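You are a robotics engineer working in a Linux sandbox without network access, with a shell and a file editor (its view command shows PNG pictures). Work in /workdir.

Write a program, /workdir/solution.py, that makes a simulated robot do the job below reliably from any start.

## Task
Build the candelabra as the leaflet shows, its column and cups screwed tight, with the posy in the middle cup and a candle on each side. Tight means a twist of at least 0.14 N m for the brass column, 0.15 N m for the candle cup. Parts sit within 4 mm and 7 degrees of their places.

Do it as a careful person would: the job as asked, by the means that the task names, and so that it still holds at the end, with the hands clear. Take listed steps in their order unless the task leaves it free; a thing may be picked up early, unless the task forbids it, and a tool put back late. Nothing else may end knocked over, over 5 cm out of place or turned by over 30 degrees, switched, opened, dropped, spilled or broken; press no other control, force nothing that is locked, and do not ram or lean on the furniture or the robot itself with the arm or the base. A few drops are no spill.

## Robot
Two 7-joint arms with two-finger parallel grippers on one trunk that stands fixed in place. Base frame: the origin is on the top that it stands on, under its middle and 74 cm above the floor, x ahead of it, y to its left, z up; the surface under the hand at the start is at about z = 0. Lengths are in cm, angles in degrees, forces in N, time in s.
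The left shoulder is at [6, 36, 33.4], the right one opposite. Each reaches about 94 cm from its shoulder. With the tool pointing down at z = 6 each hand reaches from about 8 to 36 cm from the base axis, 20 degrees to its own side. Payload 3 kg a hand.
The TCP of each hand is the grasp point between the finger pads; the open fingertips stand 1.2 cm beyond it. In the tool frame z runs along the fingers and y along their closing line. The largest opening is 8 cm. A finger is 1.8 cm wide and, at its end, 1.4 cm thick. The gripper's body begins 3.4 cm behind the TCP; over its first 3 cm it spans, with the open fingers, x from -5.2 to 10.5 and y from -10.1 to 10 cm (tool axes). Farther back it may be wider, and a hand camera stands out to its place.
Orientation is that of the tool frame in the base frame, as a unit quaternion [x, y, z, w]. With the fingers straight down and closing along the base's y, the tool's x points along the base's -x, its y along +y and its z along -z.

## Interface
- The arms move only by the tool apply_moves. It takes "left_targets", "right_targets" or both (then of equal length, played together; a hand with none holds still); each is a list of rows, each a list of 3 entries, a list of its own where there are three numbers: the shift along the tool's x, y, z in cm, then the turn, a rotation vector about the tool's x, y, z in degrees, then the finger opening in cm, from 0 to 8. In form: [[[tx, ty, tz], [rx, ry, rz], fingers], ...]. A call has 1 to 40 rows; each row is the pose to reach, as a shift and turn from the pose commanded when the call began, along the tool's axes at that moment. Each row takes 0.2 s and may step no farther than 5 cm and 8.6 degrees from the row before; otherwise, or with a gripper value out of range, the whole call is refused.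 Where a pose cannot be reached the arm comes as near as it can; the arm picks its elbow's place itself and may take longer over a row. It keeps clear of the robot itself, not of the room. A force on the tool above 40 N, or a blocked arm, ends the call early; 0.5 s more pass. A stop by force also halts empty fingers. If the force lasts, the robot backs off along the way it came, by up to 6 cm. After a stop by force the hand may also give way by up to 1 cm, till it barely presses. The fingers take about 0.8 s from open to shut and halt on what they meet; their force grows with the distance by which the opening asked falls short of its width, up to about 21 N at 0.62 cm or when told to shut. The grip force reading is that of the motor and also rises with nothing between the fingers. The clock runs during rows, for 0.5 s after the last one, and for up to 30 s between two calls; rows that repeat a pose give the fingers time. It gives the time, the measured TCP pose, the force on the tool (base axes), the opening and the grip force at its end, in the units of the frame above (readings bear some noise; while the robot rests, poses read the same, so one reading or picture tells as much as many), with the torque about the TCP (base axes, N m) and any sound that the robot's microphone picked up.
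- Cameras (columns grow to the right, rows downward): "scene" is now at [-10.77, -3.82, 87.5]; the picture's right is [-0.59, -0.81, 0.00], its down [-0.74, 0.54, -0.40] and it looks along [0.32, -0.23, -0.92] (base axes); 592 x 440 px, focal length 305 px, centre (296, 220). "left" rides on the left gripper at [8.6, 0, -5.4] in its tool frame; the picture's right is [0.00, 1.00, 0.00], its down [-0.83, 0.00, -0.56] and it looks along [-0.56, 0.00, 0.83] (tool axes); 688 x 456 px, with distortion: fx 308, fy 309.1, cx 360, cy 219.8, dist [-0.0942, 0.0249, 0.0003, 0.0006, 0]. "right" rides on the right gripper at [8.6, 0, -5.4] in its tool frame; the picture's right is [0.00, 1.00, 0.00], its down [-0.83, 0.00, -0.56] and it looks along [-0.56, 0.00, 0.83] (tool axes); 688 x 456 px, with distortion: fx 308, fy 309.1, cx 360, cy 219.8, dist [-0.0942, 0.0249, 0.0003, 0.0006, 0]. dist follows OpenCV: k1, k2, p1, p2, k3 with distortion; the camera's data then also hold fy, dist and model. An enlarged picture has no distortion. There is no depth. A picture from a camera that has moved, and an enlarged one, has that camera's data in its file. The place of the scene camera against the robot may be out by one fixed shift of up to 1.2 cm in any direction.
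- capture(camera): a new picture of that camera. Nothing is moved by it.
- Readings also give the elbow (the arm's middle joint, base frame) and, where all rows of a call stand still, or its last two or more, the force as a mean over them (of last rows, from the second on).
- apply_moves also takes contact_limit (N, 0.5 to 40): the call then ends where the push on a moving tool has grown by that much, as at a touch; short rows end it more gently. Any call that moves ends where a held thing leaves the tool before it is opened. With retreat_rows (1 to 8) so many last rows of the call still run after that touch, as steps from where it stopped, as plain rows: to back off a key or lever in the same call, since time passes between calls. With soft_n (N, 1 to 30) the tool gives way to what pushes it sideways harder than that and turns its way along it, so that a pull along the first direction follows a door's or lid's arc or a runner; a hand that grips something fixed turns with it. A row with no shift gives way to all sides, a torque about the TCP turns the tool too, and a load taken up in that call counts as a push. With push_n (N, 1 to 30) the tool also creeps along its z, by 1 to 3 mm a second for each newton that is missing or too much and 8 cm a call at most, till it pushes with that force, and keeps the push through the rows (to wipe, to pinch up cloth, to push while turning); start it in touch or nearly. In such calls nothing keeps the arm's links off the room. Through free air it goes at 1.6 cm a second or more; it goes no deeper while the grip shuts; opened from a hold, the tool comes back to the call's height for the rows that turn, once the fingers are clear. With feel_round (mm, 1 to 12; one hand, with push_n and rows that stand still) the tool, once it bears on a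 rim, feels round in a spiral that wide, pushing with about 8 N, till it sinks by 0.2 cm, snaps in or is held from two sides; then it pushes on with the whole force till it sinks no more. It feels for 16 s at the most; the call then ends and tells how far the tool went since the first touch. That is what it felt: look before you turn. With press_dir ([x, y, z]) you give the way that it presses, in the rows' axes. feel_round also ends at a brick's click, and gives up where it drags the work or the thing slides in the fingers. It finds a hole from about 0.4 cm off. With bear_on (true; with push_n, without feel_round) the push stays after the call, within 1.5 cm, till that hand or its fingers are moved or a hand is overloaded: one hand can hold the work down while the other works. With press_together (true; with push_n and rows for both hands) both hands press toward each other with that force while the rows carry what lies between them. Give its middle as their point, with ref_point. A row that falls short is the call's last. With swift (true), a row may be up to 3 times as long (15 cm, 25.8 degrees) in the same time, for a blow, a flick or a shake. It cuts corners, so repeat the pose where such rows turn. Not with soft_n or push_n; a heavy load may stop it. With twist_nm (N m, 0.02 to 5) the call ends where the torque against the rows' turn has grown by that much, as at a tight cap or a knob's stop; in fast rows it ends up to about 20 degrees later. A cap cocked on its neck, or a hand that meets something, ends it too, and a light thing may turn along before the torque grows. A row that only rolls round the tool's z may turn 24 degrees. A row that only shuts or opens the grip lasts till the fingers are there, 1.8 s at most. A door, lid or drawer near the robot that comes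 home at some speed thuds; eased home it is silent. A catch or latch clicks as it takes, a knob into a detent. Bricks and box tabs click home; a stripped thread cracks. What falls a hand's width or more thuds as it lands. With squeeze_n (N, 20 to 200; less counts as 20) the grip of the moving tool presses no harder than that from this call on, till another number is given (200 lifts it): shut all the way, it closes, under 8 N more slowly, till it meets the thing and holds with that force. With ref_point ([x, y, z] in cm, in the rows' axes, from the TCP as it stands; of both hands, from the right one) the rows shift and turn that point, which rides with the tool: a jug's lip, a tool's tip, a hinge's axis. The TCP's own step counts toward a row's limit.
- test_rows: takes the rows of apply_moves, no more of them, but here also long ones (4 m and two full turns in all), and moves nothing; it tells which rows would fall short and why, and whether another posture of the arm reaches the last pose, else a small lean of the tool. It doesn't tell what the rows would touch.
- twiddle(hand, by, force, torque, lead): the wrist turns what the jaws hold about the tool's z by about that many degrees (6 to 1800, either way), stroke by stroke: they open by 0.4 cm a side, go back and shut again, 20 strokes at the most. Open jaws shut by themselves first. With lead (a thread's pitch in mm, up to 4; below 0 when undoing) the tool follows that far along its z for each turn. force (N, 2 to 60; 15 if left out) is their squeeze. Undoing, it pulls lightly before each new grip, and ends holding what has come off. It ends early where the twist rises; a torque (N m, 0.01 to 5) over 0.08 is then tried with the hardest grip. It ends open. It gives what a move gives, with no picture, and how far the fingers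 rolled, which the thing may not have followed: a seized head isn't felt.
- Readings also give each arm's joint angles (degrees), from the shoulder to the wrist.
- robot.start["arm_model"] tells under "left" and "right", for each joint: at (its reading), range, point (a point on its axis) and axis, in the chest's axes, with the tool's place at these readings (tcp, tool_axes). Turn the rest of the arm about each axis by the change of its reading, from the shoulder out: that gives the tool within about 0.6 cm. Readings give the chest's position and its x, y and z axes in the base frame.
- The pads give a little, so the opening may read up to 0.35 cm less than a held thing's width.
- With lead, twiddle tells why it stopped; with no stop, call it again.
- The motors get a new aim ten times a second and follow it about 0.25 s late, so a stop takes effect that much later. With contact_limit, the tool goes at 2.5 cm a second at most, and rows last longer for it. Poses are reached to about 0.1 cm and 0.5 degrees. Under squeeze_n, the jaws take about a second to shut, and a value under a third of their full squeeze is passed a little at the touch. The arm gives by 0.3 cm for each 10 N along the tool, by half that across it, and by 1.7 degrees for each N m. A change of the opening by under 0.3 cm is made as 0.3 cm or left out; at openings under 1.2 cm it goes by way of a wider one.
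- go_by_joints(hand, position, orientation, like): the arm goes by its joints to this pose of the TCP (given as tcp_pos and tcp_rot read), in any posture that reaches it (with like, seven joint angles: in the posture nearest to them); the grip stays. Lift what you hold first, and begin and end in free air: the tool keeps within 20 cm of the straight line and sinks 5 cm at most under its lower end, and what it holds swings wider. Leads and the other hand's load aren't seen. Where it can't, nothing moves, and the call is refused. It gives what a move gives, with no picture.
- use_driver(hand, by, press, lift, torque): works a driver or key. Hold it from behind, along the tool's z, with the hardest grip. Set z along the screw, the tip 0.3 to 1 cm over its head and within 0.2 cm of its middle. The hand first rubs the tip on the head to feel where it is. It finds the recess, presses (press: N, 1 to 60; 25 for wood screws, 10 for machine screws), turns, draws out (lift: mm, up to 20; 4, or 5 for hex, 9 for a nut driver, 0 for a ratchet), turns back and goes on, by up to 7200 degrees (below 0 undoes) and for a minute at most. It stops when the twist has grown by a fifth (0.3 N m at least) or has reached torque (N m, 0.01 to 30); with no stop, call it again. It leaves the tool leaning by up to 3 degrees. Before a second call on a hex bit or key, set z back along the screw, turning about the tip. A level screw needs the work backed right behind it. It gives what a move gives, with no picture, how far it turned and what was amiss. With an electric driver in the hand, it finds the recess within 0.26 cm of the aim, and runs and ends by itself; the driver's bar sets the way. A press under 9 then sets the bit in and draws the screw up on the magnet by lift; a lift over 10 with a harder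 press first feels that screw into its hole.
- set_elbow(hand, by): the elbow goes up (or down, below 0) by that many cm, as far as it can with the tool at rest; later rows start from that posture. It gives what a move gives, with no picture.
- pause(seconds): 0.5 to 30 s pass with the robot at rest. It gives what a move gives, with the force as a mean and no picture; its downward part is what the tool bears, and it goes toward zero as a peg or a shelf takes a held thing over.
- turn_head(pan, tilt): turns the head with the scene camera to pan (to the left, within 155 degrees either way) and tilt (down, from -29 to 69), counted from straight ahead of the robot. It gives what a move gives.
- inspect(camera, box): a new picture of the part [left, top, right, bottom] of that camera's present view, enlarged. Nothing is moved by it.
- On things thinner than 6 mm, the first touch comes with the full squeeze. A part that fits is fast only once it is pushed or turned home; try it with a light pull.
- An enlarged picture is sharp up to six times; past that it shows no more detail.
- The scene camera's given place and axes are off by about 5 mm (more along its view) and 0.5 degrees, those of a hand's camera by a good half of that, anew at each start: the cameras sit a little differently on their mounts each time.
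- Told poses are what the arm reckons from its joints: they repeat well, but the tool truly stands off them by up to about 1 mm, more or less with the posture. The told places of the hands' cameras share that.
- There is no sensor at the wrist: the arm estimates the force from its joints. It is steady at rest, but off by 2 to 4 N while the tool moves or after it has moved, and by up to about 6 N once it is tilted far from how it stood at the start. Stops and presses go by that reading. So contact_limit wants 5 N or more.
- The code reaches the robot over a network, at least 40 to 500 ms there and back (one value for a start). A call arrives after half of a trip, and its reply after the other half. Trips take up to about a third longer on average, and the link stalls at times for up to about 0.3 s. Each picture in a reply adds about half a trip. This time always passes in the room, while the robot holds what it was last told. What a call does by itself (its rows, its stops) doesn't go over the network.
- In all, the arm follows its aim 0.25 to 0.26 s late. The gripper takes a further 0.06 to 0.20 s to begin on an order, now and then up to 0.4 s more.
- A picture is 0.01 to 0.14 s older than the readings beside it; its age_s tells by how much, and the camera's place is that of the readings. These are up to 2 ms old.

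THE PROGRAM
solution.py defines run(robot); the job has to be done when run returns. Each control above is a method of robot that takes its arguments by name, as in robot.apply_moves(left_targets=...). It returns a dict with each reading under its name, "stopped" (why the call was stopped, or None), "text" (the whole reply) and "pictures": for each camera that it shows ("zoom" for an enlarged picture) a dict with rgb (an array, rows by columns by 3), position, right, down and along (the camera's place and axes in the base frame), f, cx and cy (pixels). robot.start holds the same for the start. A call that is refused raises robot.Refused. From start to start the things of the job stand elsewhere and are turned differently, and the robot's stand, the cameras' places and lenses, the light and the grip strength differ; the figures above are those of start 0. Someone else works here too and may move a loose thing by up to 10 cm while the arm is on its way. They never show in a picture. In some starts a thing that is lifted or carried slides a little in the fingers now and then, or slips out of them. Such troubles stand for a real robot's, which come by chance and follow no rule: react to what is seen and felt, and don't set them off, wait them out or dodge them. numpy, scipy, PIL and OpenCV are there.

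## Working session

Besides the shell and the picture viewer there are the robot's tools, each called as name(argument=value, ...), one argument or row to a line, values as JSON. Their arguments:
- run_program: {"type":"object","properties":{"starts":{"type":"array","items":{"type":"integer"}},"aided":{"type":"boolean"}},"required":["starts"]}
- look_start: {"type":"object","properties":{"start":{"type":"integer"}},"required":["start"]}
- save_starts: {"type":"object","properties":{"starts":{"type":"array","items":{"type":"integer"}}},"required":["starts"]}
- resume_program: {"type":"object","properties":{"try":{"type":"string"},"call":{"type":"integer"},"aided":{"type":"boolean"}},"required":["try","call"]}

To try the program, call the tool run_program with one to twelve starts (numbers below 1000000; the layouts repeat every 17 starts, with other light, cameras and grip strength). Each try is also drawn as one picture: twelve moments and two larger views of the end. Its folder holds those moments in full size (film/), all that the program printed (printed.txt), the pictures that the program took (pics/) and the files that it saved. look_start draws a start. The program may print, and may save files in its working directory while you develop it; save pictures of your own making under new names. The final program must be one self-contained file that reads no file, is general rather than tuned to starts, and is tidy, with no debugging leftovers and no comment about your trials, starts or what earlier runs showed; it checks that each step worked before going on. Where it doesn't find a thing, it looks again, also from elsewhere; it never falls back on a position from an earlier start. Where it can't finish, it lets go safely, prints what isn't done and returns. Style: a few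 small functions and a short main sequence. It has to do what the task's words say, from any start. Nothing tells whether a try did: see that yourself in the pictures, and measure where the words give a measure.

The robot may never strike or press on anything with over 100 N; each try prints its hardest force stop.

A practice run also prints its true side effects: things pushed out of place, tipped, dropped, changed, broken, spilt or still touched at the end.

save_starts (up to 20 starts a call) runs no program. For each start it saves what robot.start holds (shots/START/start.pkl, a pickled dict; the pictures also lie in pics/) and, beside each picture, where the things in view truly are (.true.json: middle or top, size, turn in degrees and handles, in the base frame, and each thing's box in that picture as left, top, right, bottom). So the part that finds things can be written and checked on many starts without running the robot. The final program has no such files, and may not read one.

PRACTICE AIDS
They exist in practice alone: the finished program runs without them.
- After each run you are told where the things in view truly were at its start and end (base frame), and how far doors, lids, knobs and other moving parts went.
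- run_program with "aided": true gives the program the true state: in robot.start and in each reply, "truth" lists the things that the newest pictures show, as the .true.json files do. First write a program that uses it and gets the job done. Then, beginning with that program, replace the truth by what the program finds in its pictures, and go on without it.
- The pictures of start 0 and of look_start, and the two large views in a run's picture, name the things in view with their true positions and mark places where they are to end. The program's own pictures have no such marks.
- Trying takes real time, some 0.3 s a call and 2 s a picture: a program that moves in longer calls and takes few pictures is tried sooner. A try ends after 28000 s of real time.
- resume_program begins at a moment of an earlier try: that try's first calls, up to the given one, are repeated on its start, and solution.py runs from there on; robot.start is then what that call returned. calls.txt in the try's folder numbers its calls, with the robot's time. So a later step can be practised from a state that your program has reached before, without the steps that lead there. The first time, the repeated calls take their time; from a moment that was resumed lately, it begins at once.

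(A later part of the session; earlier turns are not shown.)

```bash
cd /workdir && ls && wc -l src/*.py dev/*.py
```

```text
build
dev
pics
py
runs
shots
solution.py
src
start0
    87 src/a_geom.py
   107 src/b_shapes.py
    90 src/c_arm.py
   228 src/d_see.py
   125 src/e_move.py
   164 src/f_plan.py
    49 src/g_look.py
   140 src/h_find.py
    36 src/i_scene.py
   116 src/j_grips.py
    38 dev/ba.py
    68 dev/base.py
  1142 dev/core.py
    19 dev/dtest.py
    54 dev/ex.py
    34 dev/fit0.py
    36 dev/kin.py
     9 dev/mock.py
    13 dev/mont.py
    20 dev/pics.py
    15 dev/prof.py
    15 dev/sv.py
    29 dev/svs.py
    29 dev/w1.py
  2663 total
```

```bash
cd /workdir && cat src/a_geom.py src/b_shapes.py src/c_arm.py
```

```text
"""Build the candelabra: column, branch, drip dishes, cups, posy and candles. Lengths in cm."""
import functools
import itertools
import math
from dataclasses import dataclass

import cv2
import numpy as np
from scipy import ndimage
from scipy.optimize import least_squares
from scipy.spatial import cKDTree
from scipy.spatial.transform import Rotation

UP = np.array([0.0, 0.0, 1.0])


def trace(*words):  # DEV
    print(*words)  # DEV


class Failed(Exception):
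    """A step did not work."""


# ---------------------------------------------------------------- geometry

def norm(v):
    return np.linalg.norm(v, axis=-1)


def unit(v):
    return np.asarray(v, float) / np.maximum(norm(v), 1e-9)[..., None]


def shift(x=0.0, y=0.0, z=0.0):
    T = np.eye(4)
    T[:3, 3] = x, y, z
    return T


def turn(axis, degrees):
    """Rotation about x, y or z as a 4 x 4 matrix; an array of angles gives an array of them."""
    a = np.radians(degrees)
    i, j = {'x': (1, 2), 'y': (2, 0), 'z': (0, 1)}[axis]
    T = np.tile(np.eye(4), np.shape(a) + (1, 1))
    T[..., i, i] = T[..., j, j] = np.cos(a)
    T[..., j, i], T[..., i, j] = np.sin(a), -np.sin(a)
    return T


def nudge(x):
    """The pose for a shift x[:3] and a rotation vector x[3:6] in degrees."""
    T = shift(*x[:3])
    T[:3, :3] = Rotation.from_rotvec(x[3:6], degrees=True).as_matrix()
    return T


def between(A, B):
    """The six numbers that nudge pose A into pose B."""
    D = np.linalg.inv(A) @ B
    return np.r_[D[:3, 3], Rotation.from_matrix(D[:3, :3]).as_rotvec(degrees=True)]


def carry(T, points):
    return points @ np.swapaxes(T[..., :3, :3], -1, -2) + T[..., None, :3, 3]


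def angle(a, b):
    return math.degrees(math.acos(np.clip(unit(a) @ unit(b), -1, 1)))


def bearing(v):
    return math.degrees(math.atan2(v[1], v[0]))


def pointing(origin, z):
    """A pose at origin whose z axis is z, reached by the shortest turn."""
    axis = np.cross(UP, z) if angle(UP, z) < 179 else [1, 0, 0]
    return nudge(np.r_[origin, unit(axis) * angle(UP, z)])


def tool_down(heading, lean=0.0):
    """Fingers down, camera toward the heading; a positive lean raises the camera side."""
    return turn('z', heading) @ turn('x', 180) @ turn('y', lean)


inv = np.linalg.inv


# ---------------------------------------------------------------- the parts' shapes (z up from the underside)

def circle(radius, z, n=40):
    a = np.arange(n) * 2 * np.pi / n
    return np.column_stack([radius * np.cos(a), radius * np.sin(a), np.full(n, z)])


def lathe(profile, x=0.0):
    """Convex pieces of a turned body, from (radius, z) pairs."""
    return [np.vstack([circle(*a), circle(*b)]) + (x, 0, 0) for a, b in zip(profile, profile[1:]) if a[1] != b[1]]


def tube(path, radius):
    """Convex pieces of a bent rod, from (x, z) pairs."""
    ends = np.insert(np.array(path, float), 1, 0, axis=1)
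    return [carry(pointing(a, b - a), lathe([(radius, -0.08), (radius, norm(b - a) + 0.08)])[0])
            for a, b in zip(ends, ends[1:])]


def block(length, width, height):
    """The one convex piece of a block."""
    corners = np.array([(-1, -1), (1, -1), (1, 1), (-1, 1)]) * [length / 2, width / 2]
    loop = np.vstack([np.linspace(a, b, 48, endpoint=False) for a, b in zip(corners, np.roll(corners, -1, 0))])
    return [np.vstack([np.insert(loop, 2, z, axis=1) for z in (0, height)])]


def thinned(points, cell):
    return points[np.unique(np.round(points / cell), axis=0, return_index=True)[1]]


def filled(pieces):
    """Points that fill convex pieces, those on the surface first."""
    loops = [a + (b - a) * t for piece in pieces for a, b in [np.split(piece, 2)]
             for t in np.linspace(0, 1, 2 + int(norm(b[0] - a[0]) / 0.4))]
    inner = [loop.mean(0) + (loop - loop.mean(0)) * t for loop in loops
             for t in np.arange(0, 1, 0.4 / norm(loop - loop.mean(0)).max())]
    return thinned(np.vstack(loops + inner), 0.35)


@dataclass(eq=False)
class Shape:
    name: str
    colour: str
    pieces: list  # convex point sets
    rings: list  # sharp circular edges: (x, radius, z, the way that their face looks along z)
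    rests: list  # how it may be found: (tilt, height of what it rests on)
    round: bool = True
    blooms: list = ()  # pieces that only take up room

    def __post_init__(self):
        self.body, self.cloud = filled(self.pieces), filled([*self.pieces, *self.blooms])
        self.height = self.cloud[:, 2].max()

    def rested(self, tilt, level=0.0):
        """Its pose at rest, with its middle over the origin."""
        pose = turn('x', tilt) @ shift(z=-self.height / 2)
        return shift(z=level - carry(pose, self.cloud)[:, 2].min()) @ pose


@dataclass(eq=False)
class Thing:
    shape: Shape
    pose: np.ndarray

    @property
    def cloud(self):
        return carry(self.pose, self.shape.cloud)

    @property
    def middle(self):
        return (self.pose @ shift(z=self.shape.height / 2))[:3, 3]

    @property
    def pieces(self):
        return [carry(self.pose, piece) for piece in [*self.shape.pieces, *self.shape.blooms]]


ARM_X, SEAT_Z, PEG, BOSS_Z, CUP_FLOOR = 8.8, 6.1, 2.1, 2.6, 1.3
BEND = [(0.8, 4.1), (3.1, 4.45), (6.25, 2.9), (8.1, 3.1), (8.7, 3.7), (ARM_X, 4.9)]
SEAT = [(0.6, 4.9), (1.2, 5.85), (1.2, SEAT_Z), (0.3, SEAT_Z), (0.3, 6.9), (0.22, 7.0)]
HUB = [(0.6, 0), (0.8, 0.2), (0.8, PEG), (1.25, PEG), (1.25, 2.6), (0.9, 2.9), (0.9, 5.5)] + SEAT[1:]
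STUDS = (0.0, -ARM_X, ARM_X)

FOOT = Shape('foot', 'brass', lathe([(5.6, 0), (5.6, 0.62), (5.5, 0.8), (1.5, 2.0), (1.5, BOSS_Z), (0.4, BOSS_Z),
                                     (0.4, 3.3), (0.3, 3.4)]),
             [(0, 5.53, 0.77, 1), (0, 1.5, BOSS_Z, 1), (0, 0.3, 3.4, 1)], [(0, 0)])
COLUMN = Shape('column', 'brass', lathe([(1.5, 0), (1.5, 0.5), (1.05, 1.0), (0.95, 1.4), (1.2, 2.8), (0.95, 4.2),
                                         (1.3, 4.8), (1.3, 7.0)]),
               [(0, 1.3, 7.0, 1), (0, 0.95, 7.0, 1), (0, 1.5, 0, -1)], [(92, 0), (0, 0), (180, 0), (92, 0.8)])
BRANCH = Shape('branch', 'brass', lathe(HUB) + lathe(SEAT, -ARM_X) + lathe(SEAT, ARM_X) + tube(BEND, 0.42)
               + tube([(-x, z) for x, z in BEND], 0.42),
               [(x, r, z, 1) for x in STUDS for r, z in ((1.2, SEAT_Z), (0.22, 7.0))],
               [(0, 0), (0, 0.9), (92, 0)], round=False)
DISH = Shape('dish', 'brass', lathe([(1.2, 0), (2.6, 0.45), (2.6, 1.1)]),
             [(0, 2.6, 1.1, 1), (0, 2.44, 1.1, 1), (0, 0.36, 0.25, 1), (0, 1.2, 0, -1), (0, 0.36, 0, -1)],
             [(0, 1.6), (0, 0), (0, 0.8), (0, 3), (180, 0), (180, 0.8)])
CUP = Shape('cup', 'brass', lathe([(1.1, 0), (1.1, 0.5), (1.45, 1.1), (1.45, 3.4)]),
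            [(0, 1.45, 3.4, 1), (0, 1.2, 3.4, 1), (0, 1.1, 0, -1)], [(0, 0), (0, 0.8), (90, 0), (90, 0.8), (180, 0)])
CANDLE = Shape('candle', 'wax', lathe([(0.9, 0), (1.05, 0.2), (1.05, 10.6), (0.3, 12.0)]), [],
               [(0, 0.8), (0, 0), (90, 0), (90, 0.8)])
POSY = Shape('posy', 'flower', lathe([(0.85, 0), (1.05, 0.25), (1.05, 5.0)]), [], [(78, 0), (0, 0), (0, 0.8)],
             blooms=lathe([(1.0, 5.0), (1.4, 6.0), (2.7, 6.3), (2.6, 7.6), (1.0, 9.4)]))
STANDS = [Shape(name, 'wood', block(*size), [], [(0, 0)], round=False) for name, size in (
    ('board', (12.4, 19.6, 0.8)), ('candle block', (6, 19, 3)), ('branch holder', (12, 5.6, 3)))]
KIT = [FOOT, BRANCH, DISH, DISH, DISH, COLUMN, CUP, CUP, CUP, CANDLE, CANDLE, POSY]


# ---------------------------------------------------------------- the arms' model

def hand_balls(gap):
    """Balls (x, y, z, radius) in the tool frame that fill the gripper."""
    fingers = [(x, s * (gap / 2 + y), z, r) for s in (-1, 1) for x, y, z, r in (
        (-0.3, 0.7, 0.4, 0.7), (0.3, 0.7, 0.4, 0.7), (-0.3, 0.7, -0.4, 0.7), (0.3, 0.7, -0.4, 0.7),
        (0, 1.5, -1.6, 1.0), (0, 1.8, -2.9, 1.2))]
    palm = [(0, y, -5.7, 2.3) for y in np.linspace(-8.2, 8.2, 9)]
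    back = [(0, y, -8.3, 2.7) for y in np.linspace(-7.6, 7.6, 5)]
    fittings = [(8.9, y, -6.6, 2.2) for y in (-0.7, 0.7)] + [(5.5, 0, -8.2, 1.5)]
    fittings += [(-4.1, y, z, 1.6) for y in (-1, 1) for z in (-5.4, -7.7)]
    wrist = [(0, 0, z, 5.0) for z in (-14.5, -19.5, -24.5)]
    return np.array(fingers + palm + back + fittings + wrist, float)


class Chain:
    """Forward and closed-form inverse kinematics of one arm, with the sizes that the robot tells."""

    RADII = np.array([6.5, 6.5, 6.0, 6.0, 5.8, 5.2, 4.2, 4.2, 5.0, 5.2])

    def __init__(self, start, name):
        model = start['arm_model'][name]
        p = np.array(model['point'])
        self.shoulder = p[1] @ np.array(start['chest axes']) + start['chest position']
        self.sign = np.array([np.sign(model['axis'][0][2]), 1] * 4)[:7]
        self.low, self.high = np.sort(np.array(model['range']) * self.sign[:, None], axis=1).T
        crank = norm(p[3] - p[2])
        self.upper = np.array([crank, 0, norm(p[2] - p[1])])
        self.fore = np.array([-crank, 0, math.sqrt(norm(p[4] - p[3]) ** 2 - crank ** 2)])
        x, y, z = (model['tcp'] - p[5]) @ np.array(model['tool_axes']).T
        self.tip = shift(-math.hypot(x, y), 0, z)

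    def frames(self, q):
        """Poses of the upper arm, the forearm (at the wrist) and the tool."""
        q = np.moveaxis(q, -1, 0)
        upper = shift(*self.shoulder) @ turn('z', q[0]) @ turn('y', q[1]) @ turn('z', q[2])
        fore = upper @ shift(*self.upper) @ turn('y', q[3]) @ shift(*self.fore) @ turn('z', q[4])
        return upper, fore, fore @ turn('y', q[5]) @ self.tip @ turn('z', q[6])

    def balls(self, q):
        """Middles of the balls (RADII) that fill the links from the upper arm to the wrist."""
        upper, fore, _ = self.frames(q)
        a = np.array([(0, 0, 14), (0, 0, 24), self.upper + (0, 5, 0), self.upper - (0, 5, 0)])
        b = np.array([(0, 0, -32), (0, 0, -24), (0, 5, -16), (0, 8, -8), (0, 7.5, 0), (0, 0, 0)])
        return np.concatenate([carry(upper, a), carry(fore, b)], axis=-2)

    def solve(self, poses, step=5.0):
        """All postures for the poses, over a sweep of the last joint: (index of the pose, joints)."""
        sweep = np.arange(self.low[6] + 4, self.high[6] - 3, step)
        index, q7 = np.repeat(np.arange(len(poses)), len(sweep)), np.tile(sweep, len(poses))
        wrist = poses[index] @ turn('z', -q7) @ inv(self.tip)
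        reach, y6 = wrist[:, :3, 3] - self.shoulder, wrist[:, :3, 1]
        a, b, u = norm(self.upper), norm(self.fore), unit(reach)
        bend = (norm(reach) ** 2 - a * a - b * b) / (2 * a * b)
        q4 = np.degrees(np.arccos(bend.clip(-1, 1))) + bearing(self.upper[[2, 0]]) - bearing(self.fore[[2, 0]])
        v = self.upper + turn('y', q4)[:, :3, :3] @ self.fore
        droop = np.degrees(np.arctan2(v[:, 0], v[:, 2]))
        along = (u * y6).sum(1)
        side = y6 - along[:, None] * u
        c = -along / np.tan(np.radians(q4 - droop)) / np.maximum(norm(side), 1e-9)
        k = np.flatnonzero((abs(bend) < 1) & (abs(c) < 1))
        k, way = np.tile(k, 2), np.repeat([1, -1], len(k))
        e = c[k, None] * unit(side[k]) + (way * np.sqrt(1 - c[k] ** 2))[:, None] * np.cross(u[k], unit(side[k]))
        R = np.stack([e, np.cross(u[k], e), u[k]], -1) @ turn('y', -droop[k])[:, :3, :3]
        W = np.swapaxes(R @ turn('y', q4[k])[:, :3, :3], 1, 2) @ wrist[k, :3, :3]
        q = np.degrees([np.arctan2(R[:, 1, 2], R[:, 0, 2]), np.arccos(R[:, 2, 2].clip(-1, 1)),
                        np.arctan2(R[:, 2, 1], -R[:, 2, 0]), np.radians(q4[k]), np.arctan2(-W[:, 0, 1], W[:, 1, 1]),
                        np.arctan2(-W[:, 2, 0], W[:, 2, 2]), np.radians(q7[k])]).T
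        flipped = q * [1, -1, 1, 1, 1, 1, 1] - np.sign(q) * [180, 0, 180, 0, 0, 0, 0]
        q, index = np.vstack([q, flipped]), np.tile(index[k], 2)
        good = self.slack(q).min(1) > 1.5
        return index[good], q[good]

    def slack(self, q):
        return np.minimum(q - self.low, self.high - q)

    def follow(self, q, poses):
        """The joints that reach the poses from postures q by the least motion, and how far they miss."""
        for _ in range(7):
            tools = self.frames(q[:, None] + np.vstack([np.zeros(7), 0.1 * np.eye(7)]))[2]
            rows = (tools[..., :3, :] * [20, 20, 20, 1]).reshape(len(q), 8, 12)
            miss = (poses[:, :3] * [20, 20, 20, 1]).reshape(-1, 12) - rows[:, 0]
            J = (rows[:, 1:] - rows[:, :1]) / 0.1
            damping = 1e-4 + 0.3 * np.exp(-self.slack(q) / 1.5)
            normal = J @ np.swapaxes(J, 1, 2) + damping[..., None] * np.eye(7)
            q = q + np.linalg.solve(normal, J @ miss[..., None])[..., 0].clip(-15, 15)
            q = q.clip(self.low + 0.5, self.high - 0.5)
        return q, norm(miss)
```

```bash
cd /workdir && cat src/d_see.py src/e_move.py
```

```text
# ---------------------------------------------------------------- pictures

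def ramp(v, low, high):
    return np.clip((v - low) / (high - low), 0, 1)


class Picture:
    """A picture with its camera's pose and lens; covered marks what the robot itself hides."""

    def __init__(self, data, error=np.eye(4), cast=(0.0, 0.0)):
        told = shift(*data['position'])
        told[:3, :3] = Rotation.from_matrix(np.column_stack([data['right'], data['down'], data['along']])).as_matrix()
        self.told, self.pose = told, told @ error
        self.rgb = np.asarray(data['rgb'], np.float32)
        self.focal = np.array([data['f'], data.get('fy', data['f'])])
        self.middle = np.array([data['cx'], data['cy']])
        self.dist = np.array(data.get('dist', np.zeros(5)), float)
        self.size = np.array(self.rgb.shape[1::-1])
        self.covered = np.zeros(self.rgb.shape[:2], np.uint8)
        log = np.log(cv2.GaussianBlur(self.rgb, (0, 0), 0.6) + 6)
        self.red, self.yellow = log[..., 0] - log[..., 1] - cast[0], log[..., 1] - log[..., 2] - cast[1]

    @functools.lru_cache(maxsize=80)
    def likeness(self, colour):
        """From 0 to 1: how much each pixel has the colour."""
        a, b = self.red, self.yellow
        if colour == 'brass':
            return ramp(b - 1.5 * a, 0.08, 0.25) * ramp(a, -0.06, 0.02)
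        if colour == 'tape':
            return ramp(-a, 0.08, 0.16) * ramp(b, 0.1, 0.3)
        if colour == 'wax':
            return ramp(a - 0.5 * b, 0.2, 0.32) * ramp(b - 0.4 * a, -0.05, 0.08)
        if colour == 'wood':
            bare = ramp(a + b, 0.3, 0.45) * ramp(-abs(b - 1.5 * a + 0.02), -0.15, -0.09)
            return np.minimum(bare + 0.7 * self.likeness('brass') + 0.7 * self.likeness('wax'), 1)
        if colour == 'flower':
            others = self.likeness('table') + self.likeness('wood') + self.likeness('brass') + self.likeness('wax')
            return cv2.morphologyEx(1 - np.minimum(others, 1), cv2.MORPH_OPEN, np.ones((3, 3)))
        return ramp(-a - b, 0.1, 0.18) * ramp(-a, -0.08, 0)

    def depth(self, points):
        return (points - self.pose[:3, 3]) @ self.pose[:3, 2]

    def project(self, points):
        p = (points - self.pose[:3, 3]) @ self.pose[:3, :3]
        xy = p[..., :2] / np.maximum(p[..., 2:], 0.5)
        r = np.minimum((xy * xy).sum(-1, keepdims=True), 3.0)
        k1, k2, p1, p2 = self.dist[:4]
        xy = xy * (1 + k1 * r + k2 * r * r + 2 * (xy @ [p2, p1])[..., None].clip(-0.01, 0.01)) + r * [p2, p1]
        return xy * self.focal + self.middle

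    def ray(self, pixels):
        K = np.array([[self.focal[0], 0, self.middle[0]], [0, self.focal[1], self.middle[1]], [0, 0, 1]])
        xy = cv2.undistortPoints(np.array(pixels, float).reshape(-1, 1, 2), K, self.dist)[:, 0]
        return np.column_stack([xy, np.ones(len(xy))]) @ self.pose[:3, :3].T

    def on_level(self, pixels, z):
        rays = self.ray(pixels)
        return self.pose[:3, 3] + rays * ((z - self.pose[2, 3]) / np.minimum(rays[:, 2], -0.02))[:, None]

    def shows(self, pixels, border=2):
        inside = ((pixels >= border) & (pixels < self.size - border - 1)).all(-1)
        return inside & (lookup(self.covered, pixels) == 0)

    def paint(self, pieces, mask=None):
        mask = np.zeros_like(self.covered) if mask is None else mask
        for piece in pieces:
            hull = cv2.convexHull(np.round(self.project(piece).clip(-2e4, 2e4) * 16).astype(np.int32))
            cv2.fillConvexPoly(mask, hull, 1, shift=4)
        return mask


def lookup(image, pixels):
    u = np.round(pixels).astype(int)
    return image[u[..., 1].clip(0, image.shape[0] - 1), u[..., 0].clip(0, image.shape[1] - 1)]


def sample(image, pixels):
    u = pixels.astype(np.float32)
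    return cv2.remap(image, u[..., 0], u[..., 1], cv2.INTER_LINEAR, borderMode=cv2.BORDER_REPLICATE)


def edges_of(shape, pose, picture):
    """Points of the shape's outline and of its facing rings, with their normals in the picture."""
    pieces = [carry(pose, piece) for piece in shape.pieces]
    mask, step = picture.paint(pieces), 0.15 * picture.focal[0] / picture.depth(pose[:3, 3]) + 1
    points, normals = [], []

    def walk(loop):
        d = np.diff(picture.project(loop), axis=0)
        length = np.r_[0, np.cumsum(norm(d) + 1e-6)]
        s = np.arange(step / 2, length[-1], step)
        k = np.searchsorted(length, s) - 1
        t = ((s - length[k]) / (length[k + 1] - length[k]))[:, None]
        return loop[k] * (1 - t) + loop[k + 1] * t, unit(d[k, ::-1] * [1, -1])

    for piece in pieces:
        hull = cv2.convexHull(picture.project(piece).astype(np.float32), returnPoints=False)[:, 0]
        p, n = walk(piece[np.append(hull, hull[0])])
        outside = lookup(mask, picture.project(p) + 2.5 * n) == 0
        points.append(p[outside])
        normals.append(n[outside])
    eye = carry(inv(pose), picture.pose[None, :3, 3])[0]
    for x, radius, z, facing in shape.rings:
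        if unit(eye - (x, 0, z))[2] * facing > 0.2:
            loop = carry(pose, circle(radius, z) + (x, 0, 0))
            p, n = walk(np.vstack([loop, loop[:1]]))
            points.append(p)
            normals.append(n)
    points, normals = np.vstack(points), np.vstack(normals)
    seen = picture.shows(picture.project(points), 4)
    return points[seen], normals[seen]


def edge_strength(picture, pixels, normals, offsets):
    """How sharply the colour changes across each edge point, at the offsets (pixels) along its normal."""
    lines = pixels[:, None] + offsets[..., None] * normals[:, None]
    along = normals[:, None, ::-1] * [1, -1]
    across = 0.8 * normals[:, None]
    change = sum(sample(picture.rgb, lines + t * along + across) - sample(picture.rgb, lines + t * along - across)
                 for t in (-1.5, 0, 1.5)) / 3
    return norm(change) / (sample(picture.rgb, lines).mean(-1) + 40)


def align(views, spread, reach):
    """The change of some parameters that lays model edges on picture edges, and the share of them that fit.

    views: (picture, pixels, normals, pixels per cm, d(offset along the normal) / d(parameter)).
    spread: how far each parameter may be out. reach: how far (cm) the edges are searched.
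    """
    t = np.linspace(-reach, reach, 81)
    strength = np.vstack([edge_strength(picture, u, n, scale[:, None] * t) for picture, u, n, scale, _ in views])
    J = np.vstack([slope / scale[:, None] for _, _, _, scale, slope in views]) * spread
    pixel = 1 / np.concatenate([view[3] for view in views])
    rows, worth = np.arange(len(J)), strength / (strength + 0.15)
    worth = worth - worth.mean(1, keepdims=True)
    x, random = np.zeros(len(spread)), np.random.default_rng(0)
    for width in (1.0, 0.5, 0.25, 0.12):
        smooth = ndimage.gaussian_filter1d(worth, 2.5 * width, axis=1)
        tries = np.vstack([x, x + width * random.uniform(-2, 2, (500, len(x)))])
        score = smooth[rows, np.round((tries @ J.T / reach + 1) * 40).astype(int).clip(0, 80)].mean(1)
        x = tries[np.argmax(score - 0.002 * (tries ** 2).sum(1))]
    for width in (3.0, 2.0, 1.5):
        gate = width * np.maximum(pixel, 0.015)
        k = np.argmax(strength * np.exp(-0.5 * ((t - (J @ x)[:, None]) / gate[:, None]) ** 2), axis=1).clip(3, 77)
        for _ in range(2):
            k = k + np.argmax(strength[rows[:, None], k[:, None] + [-1, 0, 1]], axis=1) - 1
        a, b, c = strength[rows[:, None], k[:, None] + [-1, 0, 1]].T
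        found = t[k] + (t[1] - t[0]) * (0.5 * (a - c) / np.minimum(a - 2 * b + c, -1e-6)).clip(-1, 1)
        for _ in range(3):
            weight = ramp(b, 0.04, 0.25) / (1 + (2 * (found - J @ x) / gate) ** 2) ** 2 / (2 * gate) ** 2
            x = np.linalg.solve((J.T * weight) @ J + np.eye(len(x)), (J.T * weight) @ found)
    return x * spread, np.mean((abs(found - J @ x) < gate) & (b > 0.08))


def linearise(picture, points, normals, moved, count):
    """One entry of align's views; moved(x) gives the points after the parameters changed by x."""
    u = picture.project(points)
    slope = [((picture.project(moved(0.01 * e)) - u) * normals).sum(1) / 0.01 for e in np.eye(count)]
    return picture, u, normals, picture.focal[0] / picture.depth(points), np.column_stack(slope)


def refine(shape, pose, pictures, spread, axes=np.eye(4), reach=0.5):
    """Fit the shape's pose to the pictures' edges. spread: likely error along and about the given axes."""
    quality = 0.0
    for share in (1.0, 0.4):
        pivot = axes.copy()
        pivot[:3, 3] = (pose @ shift(z=shape.body[:, 2].max() / 2))[:3, 3]
        views = []
        for picture in pictures:
            points, normals = edges_of(shape, pose, picture)
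            if len(points) > 15:
                views.append(linearise(picture, points, normals,
                                       lambda x: carry(pivot @ nudge(x) @ inv(pivot), points), 6))
        if not views:
            return pose, 0.0
        x, quality = align(views, share * np.array(spread, float), share * reach)
        pose = pivot @ nudge(x) @ inv(pivot) @ pose
    return pose, quality


MOUNT = shift(8.6, 0, -5.4) @ turn('y', -34.2) @ turn('z', 90)


def finger_pieces(gap):
    """Convex pieces, in the tool frame, that cover the fingers."""
    def slab(z, x, inner, outer, s):
        return [(a, s * (gap / 2 + y), z) for a in (-x, x) for y in (inner, outer)]
    return [np.array(slab(*a, s) + slab(*b, s)) for s in (-1, 1) for a, b in (
        ((1.3, 0.98, -0.1, 1.5), (-0.7, 0.98, -0.1, 1.6)), ((-0.5, 1.0, 0.7, 1.7), (-3.6, 1.2, 0.5, 2.8)))]


def pad_edges(gap):
    """Lines in the tool frame where the dark finger pads end: (point, direction along the line)."""
    t = np.linspace(0, 1, 14)[:, None]
    lines = [((0.88, 0.93, -0.5), (0.88, 0.93, 0.8)), ((-0.7, 0.81, -0.59), (0.7, 0.81, -0.59)),
             ((0.88, 0.15, 0.95), (0.88, 0.8, 0.95)), ((-0.88, 0.15, -0.59), (-0.88, 0.7, -0.59))]
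    ends = np.array([(np.array(line) + (0, gap / 2, 0)) * (1, s, 1) for line in lines for s in (-1, 1)])
    return np.vstack([a + t * (b - a) for a, b in ends]), np.repeat(ends[:, 1] - ends[:, 0], len(t), axis=0)


def true_mount(pictures, gap):
    """Where a hand camera really sits in the tool frame, from its pictures of the finger pads."""
    points, directions = pad_edges(gap)
    dark = np.array([(x, s * (gap / 2 + y), z) for s in (-1, 1) for y in (0.15, 0.7)
                     for x, z in ((0.88, 0.7), (0.88, 0.1), (0.6, -0.59), (-0.5, -0.59))])
    light = np.array([(x, s * (gap / 2 + y), z) for s in (-1, 1) for x, y, z in (
        (0.88, 1.15, 0.7), (0.88, 1.15, 0.1), (0.88, 1.15, -0.5), (0.5, 1.0, -0.8), (-0.5, 1.0, -0.8))])
    steps = np.array(list(itertools.product(*[np.arange(-r, r, 0.06) for r in (0.9, 0.9, 1.4)])))
    first = pictures[0]
    first.pose = MOUNT
    grey, moves = np.log(first.rgb.mean(2) + 10), steps[:, None] @ MOUNT[:3, :3].T
    score = sum(sign * lookup(grey, first.project(p - moves)).mean(1) for sign, p in ((1, light), (-1, dark)))
    mount, quality = MOUNT @ shift(*steps[np.argmax(score - 0.01 * norm(steps))]), 0.0
    for reach in (0.3, 0.1):
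        views = []
        for picture in pictures:
            picture.pose = mount
            u = picture.project(points)
            seen = picture.shows(u)
            normals = unit((picture.project(points + 0.01 * directions) - u)[:, ::-1] * [1, -1])
            views.append(linearise(picture, points[seen], normals[seen],
                                   lambda x: carry(mount @ inv(nudge(x)) @ inv(mount), points[seen]), 6))
        x, quality = align(views, np.array([reach / 3] * 3 + [0.25] * 3), reach)
        mount = mount @ nudge(x)
    return mount, quality


# ---------------------------------------------------------------- the robot

class Rig:
    """The robot with its latest readings."""

    def __init__(self, robot):
        self.robot, self.now = robot, dict(robot.start)
        self.arms = [Arm(self, 'left'), Arm(self, 'right')]

    def call(self, control, **arguments):
        try:
            reply = getattr(self.robot, control)(**arguments)
        except self.robot.Refused as refusal:
            raise Failed(f'{control} was refused: {refusal}')
        self.now.update(reply)
        return reply


class Arm:
    """One arm: its readings, its camera and its simple moves. Poses are 4 x 4, in the base frame."""

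    def __init__(self, rig, name):
        self.rig, self.name, self.chain = rig, name, Chain(rig.robot.start, name)
        self.side = np.sign(self.chain.shoulder[1])
        self.aim, self.opening = self.measured, 8.0
        self.lens, self.mount = rig.robot.start['pictures'][name], MOUNT

    @property
    def other(self):
        return next(arm for arm in self.rig.arms if arm is not self)

    def reading(self, what):
        return np.array(self.rig.now[f'{self.name}_{what}'], float)

    @property
    def measured(self):
        turned = Rotation.from_quat(self.reading('tcp_rot')).as_rotvec(degrees=True)
        return nudge(np.r_[self.reading('tcp_pos'), turned])

    @property
    def pose(self):
        """The aim where the tool has reached it, as that is free of the readings' noise."""
        lag = between(self.aim, self.measured)
        return self.aim if norm(lag[:3]) < 0.15 and norm(lag[3:]) < 0.5 else self.measured

    @property
    def joints(self):
        return self.reading('joint angles') * self.chain.sign

    @property
    def gap(self):
        return float(self.reading('finger_gap'))

    def rows(self, steps):
        return {f'{self.name}_targets': [[list(map(float, x[:3])), list(map(float, x[3:])), self.opening] for x in steps]}

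    def play(self, steps, **options):
        """Play rows given as six-number nudges from the present aim; gives the reason of a stop, or None."""
        stop = self.rig.call('apply_moves', **self.rows(steps), **options)['stopped']
        lag = between(self.measured, self.aim @ nudge(steps[-1]))
        astray = stop or 'push_n' in options or norm(lag[:3]) > 1.0 or norm(lag[3:]) > 4
        self.aim = self.measured if astray else self.aim @ nudge(steps[-1])
        return stop

    def steps_to(self, pose, pace=3.0):
        x = between(self.aim, pose)
        count = min(40, 1 + int(max(norm(x[:3]) / pace, norm(x[3:]) / 8.0)))
        return [x * (i + 1) / count for i in range(count)]

    def line(self, pose, pace=3.0, **options):
        """Go straight to the pose, at pace cm a row."""
        return self.play(self.steps_to(pose, pace), **options)

    def through(self, poses, **options):
        """Go through a dense row of poses."""
        steps = np.array([between(self.aim, pose) for pose in poses])
        moves = np.diff(steps, axis=0, prepend=0)
        stride = max(1, int(1 / max(norm(moves[:, :3]).max() / 3, norm(moves[:, 3:]).max() / 7, 0.05)))
        return self.play(steps[::-stride][::-1], **options)

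    def grip(self, opening, **options):
        self.opening = float(opening)
        return self.play([np.zeros(6)], **options)

    def swing(self, q):
        """Go by the joints to the posture q."""
        pose = self.chain.frames(q)[2]
        stop = self.rig.call('go_by_joints', hand=self.name, position=pose[:3, 3].tolist(),
                             orientation=Rotation.from_matrix(pose[:3, :3]).as_quat().tolist(),
                             like=(q * self.chain.sign).tolist())['stopped']
        self.aim = self.measured if stop else pose
        return stop

    def picture(self, points=None):
        """A picture of the hand camera, enlarged round the points if there are any."""
        if points is None:
            data = self.rig.call('capture', camera=self.name)['pictures'][self.name]
        else:
            view = Picture(self.lens)
            view.pose = self.pose @ self.mount
            data = self.rig.call('inspect', camera=self.name, box=frame_for(view, points))['pictures']['zoom']
        picture = Picture(data)
        picture.pose = self.pose @ self.mount
        picture.paint([carry(self.pose, piece) for piece in finger_pieces(self.gap)], picture.covered)
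        return picture

    def calibrate(self):
        """Find the camera's true mount from the open fingers."""
        pads = [carry(self.pose, piece) for piece in finger_pieces(self.gap)[::2]]
        pictures = [self.picture()] + [self.picture(np.vstack([pad + 0.5, pad - 0.5])) for pad in pads]
        for picture in pictures:
            picture.covered[:] = 0
        self.mount, quality = true_mount(pictures, self.gap)
        return quality


def frame_for(view, points):
    """The box, of the picture's own proportions, that holds the points with a margin."""
    u = view.project(np.asarray(points, float)).clip(0, view.size)
    share = np.clip((1.12 * np.ptp(u, axis=0) / view.size).max(), 1 / 6, 1)
    size = np.round(share * view.size)
    corner = np.round((u.min(0) + u.max(0) - size) / 2).clip(0, view.size - size)
    return [int(v) for v in np.r_[corner, corner + size]]
```

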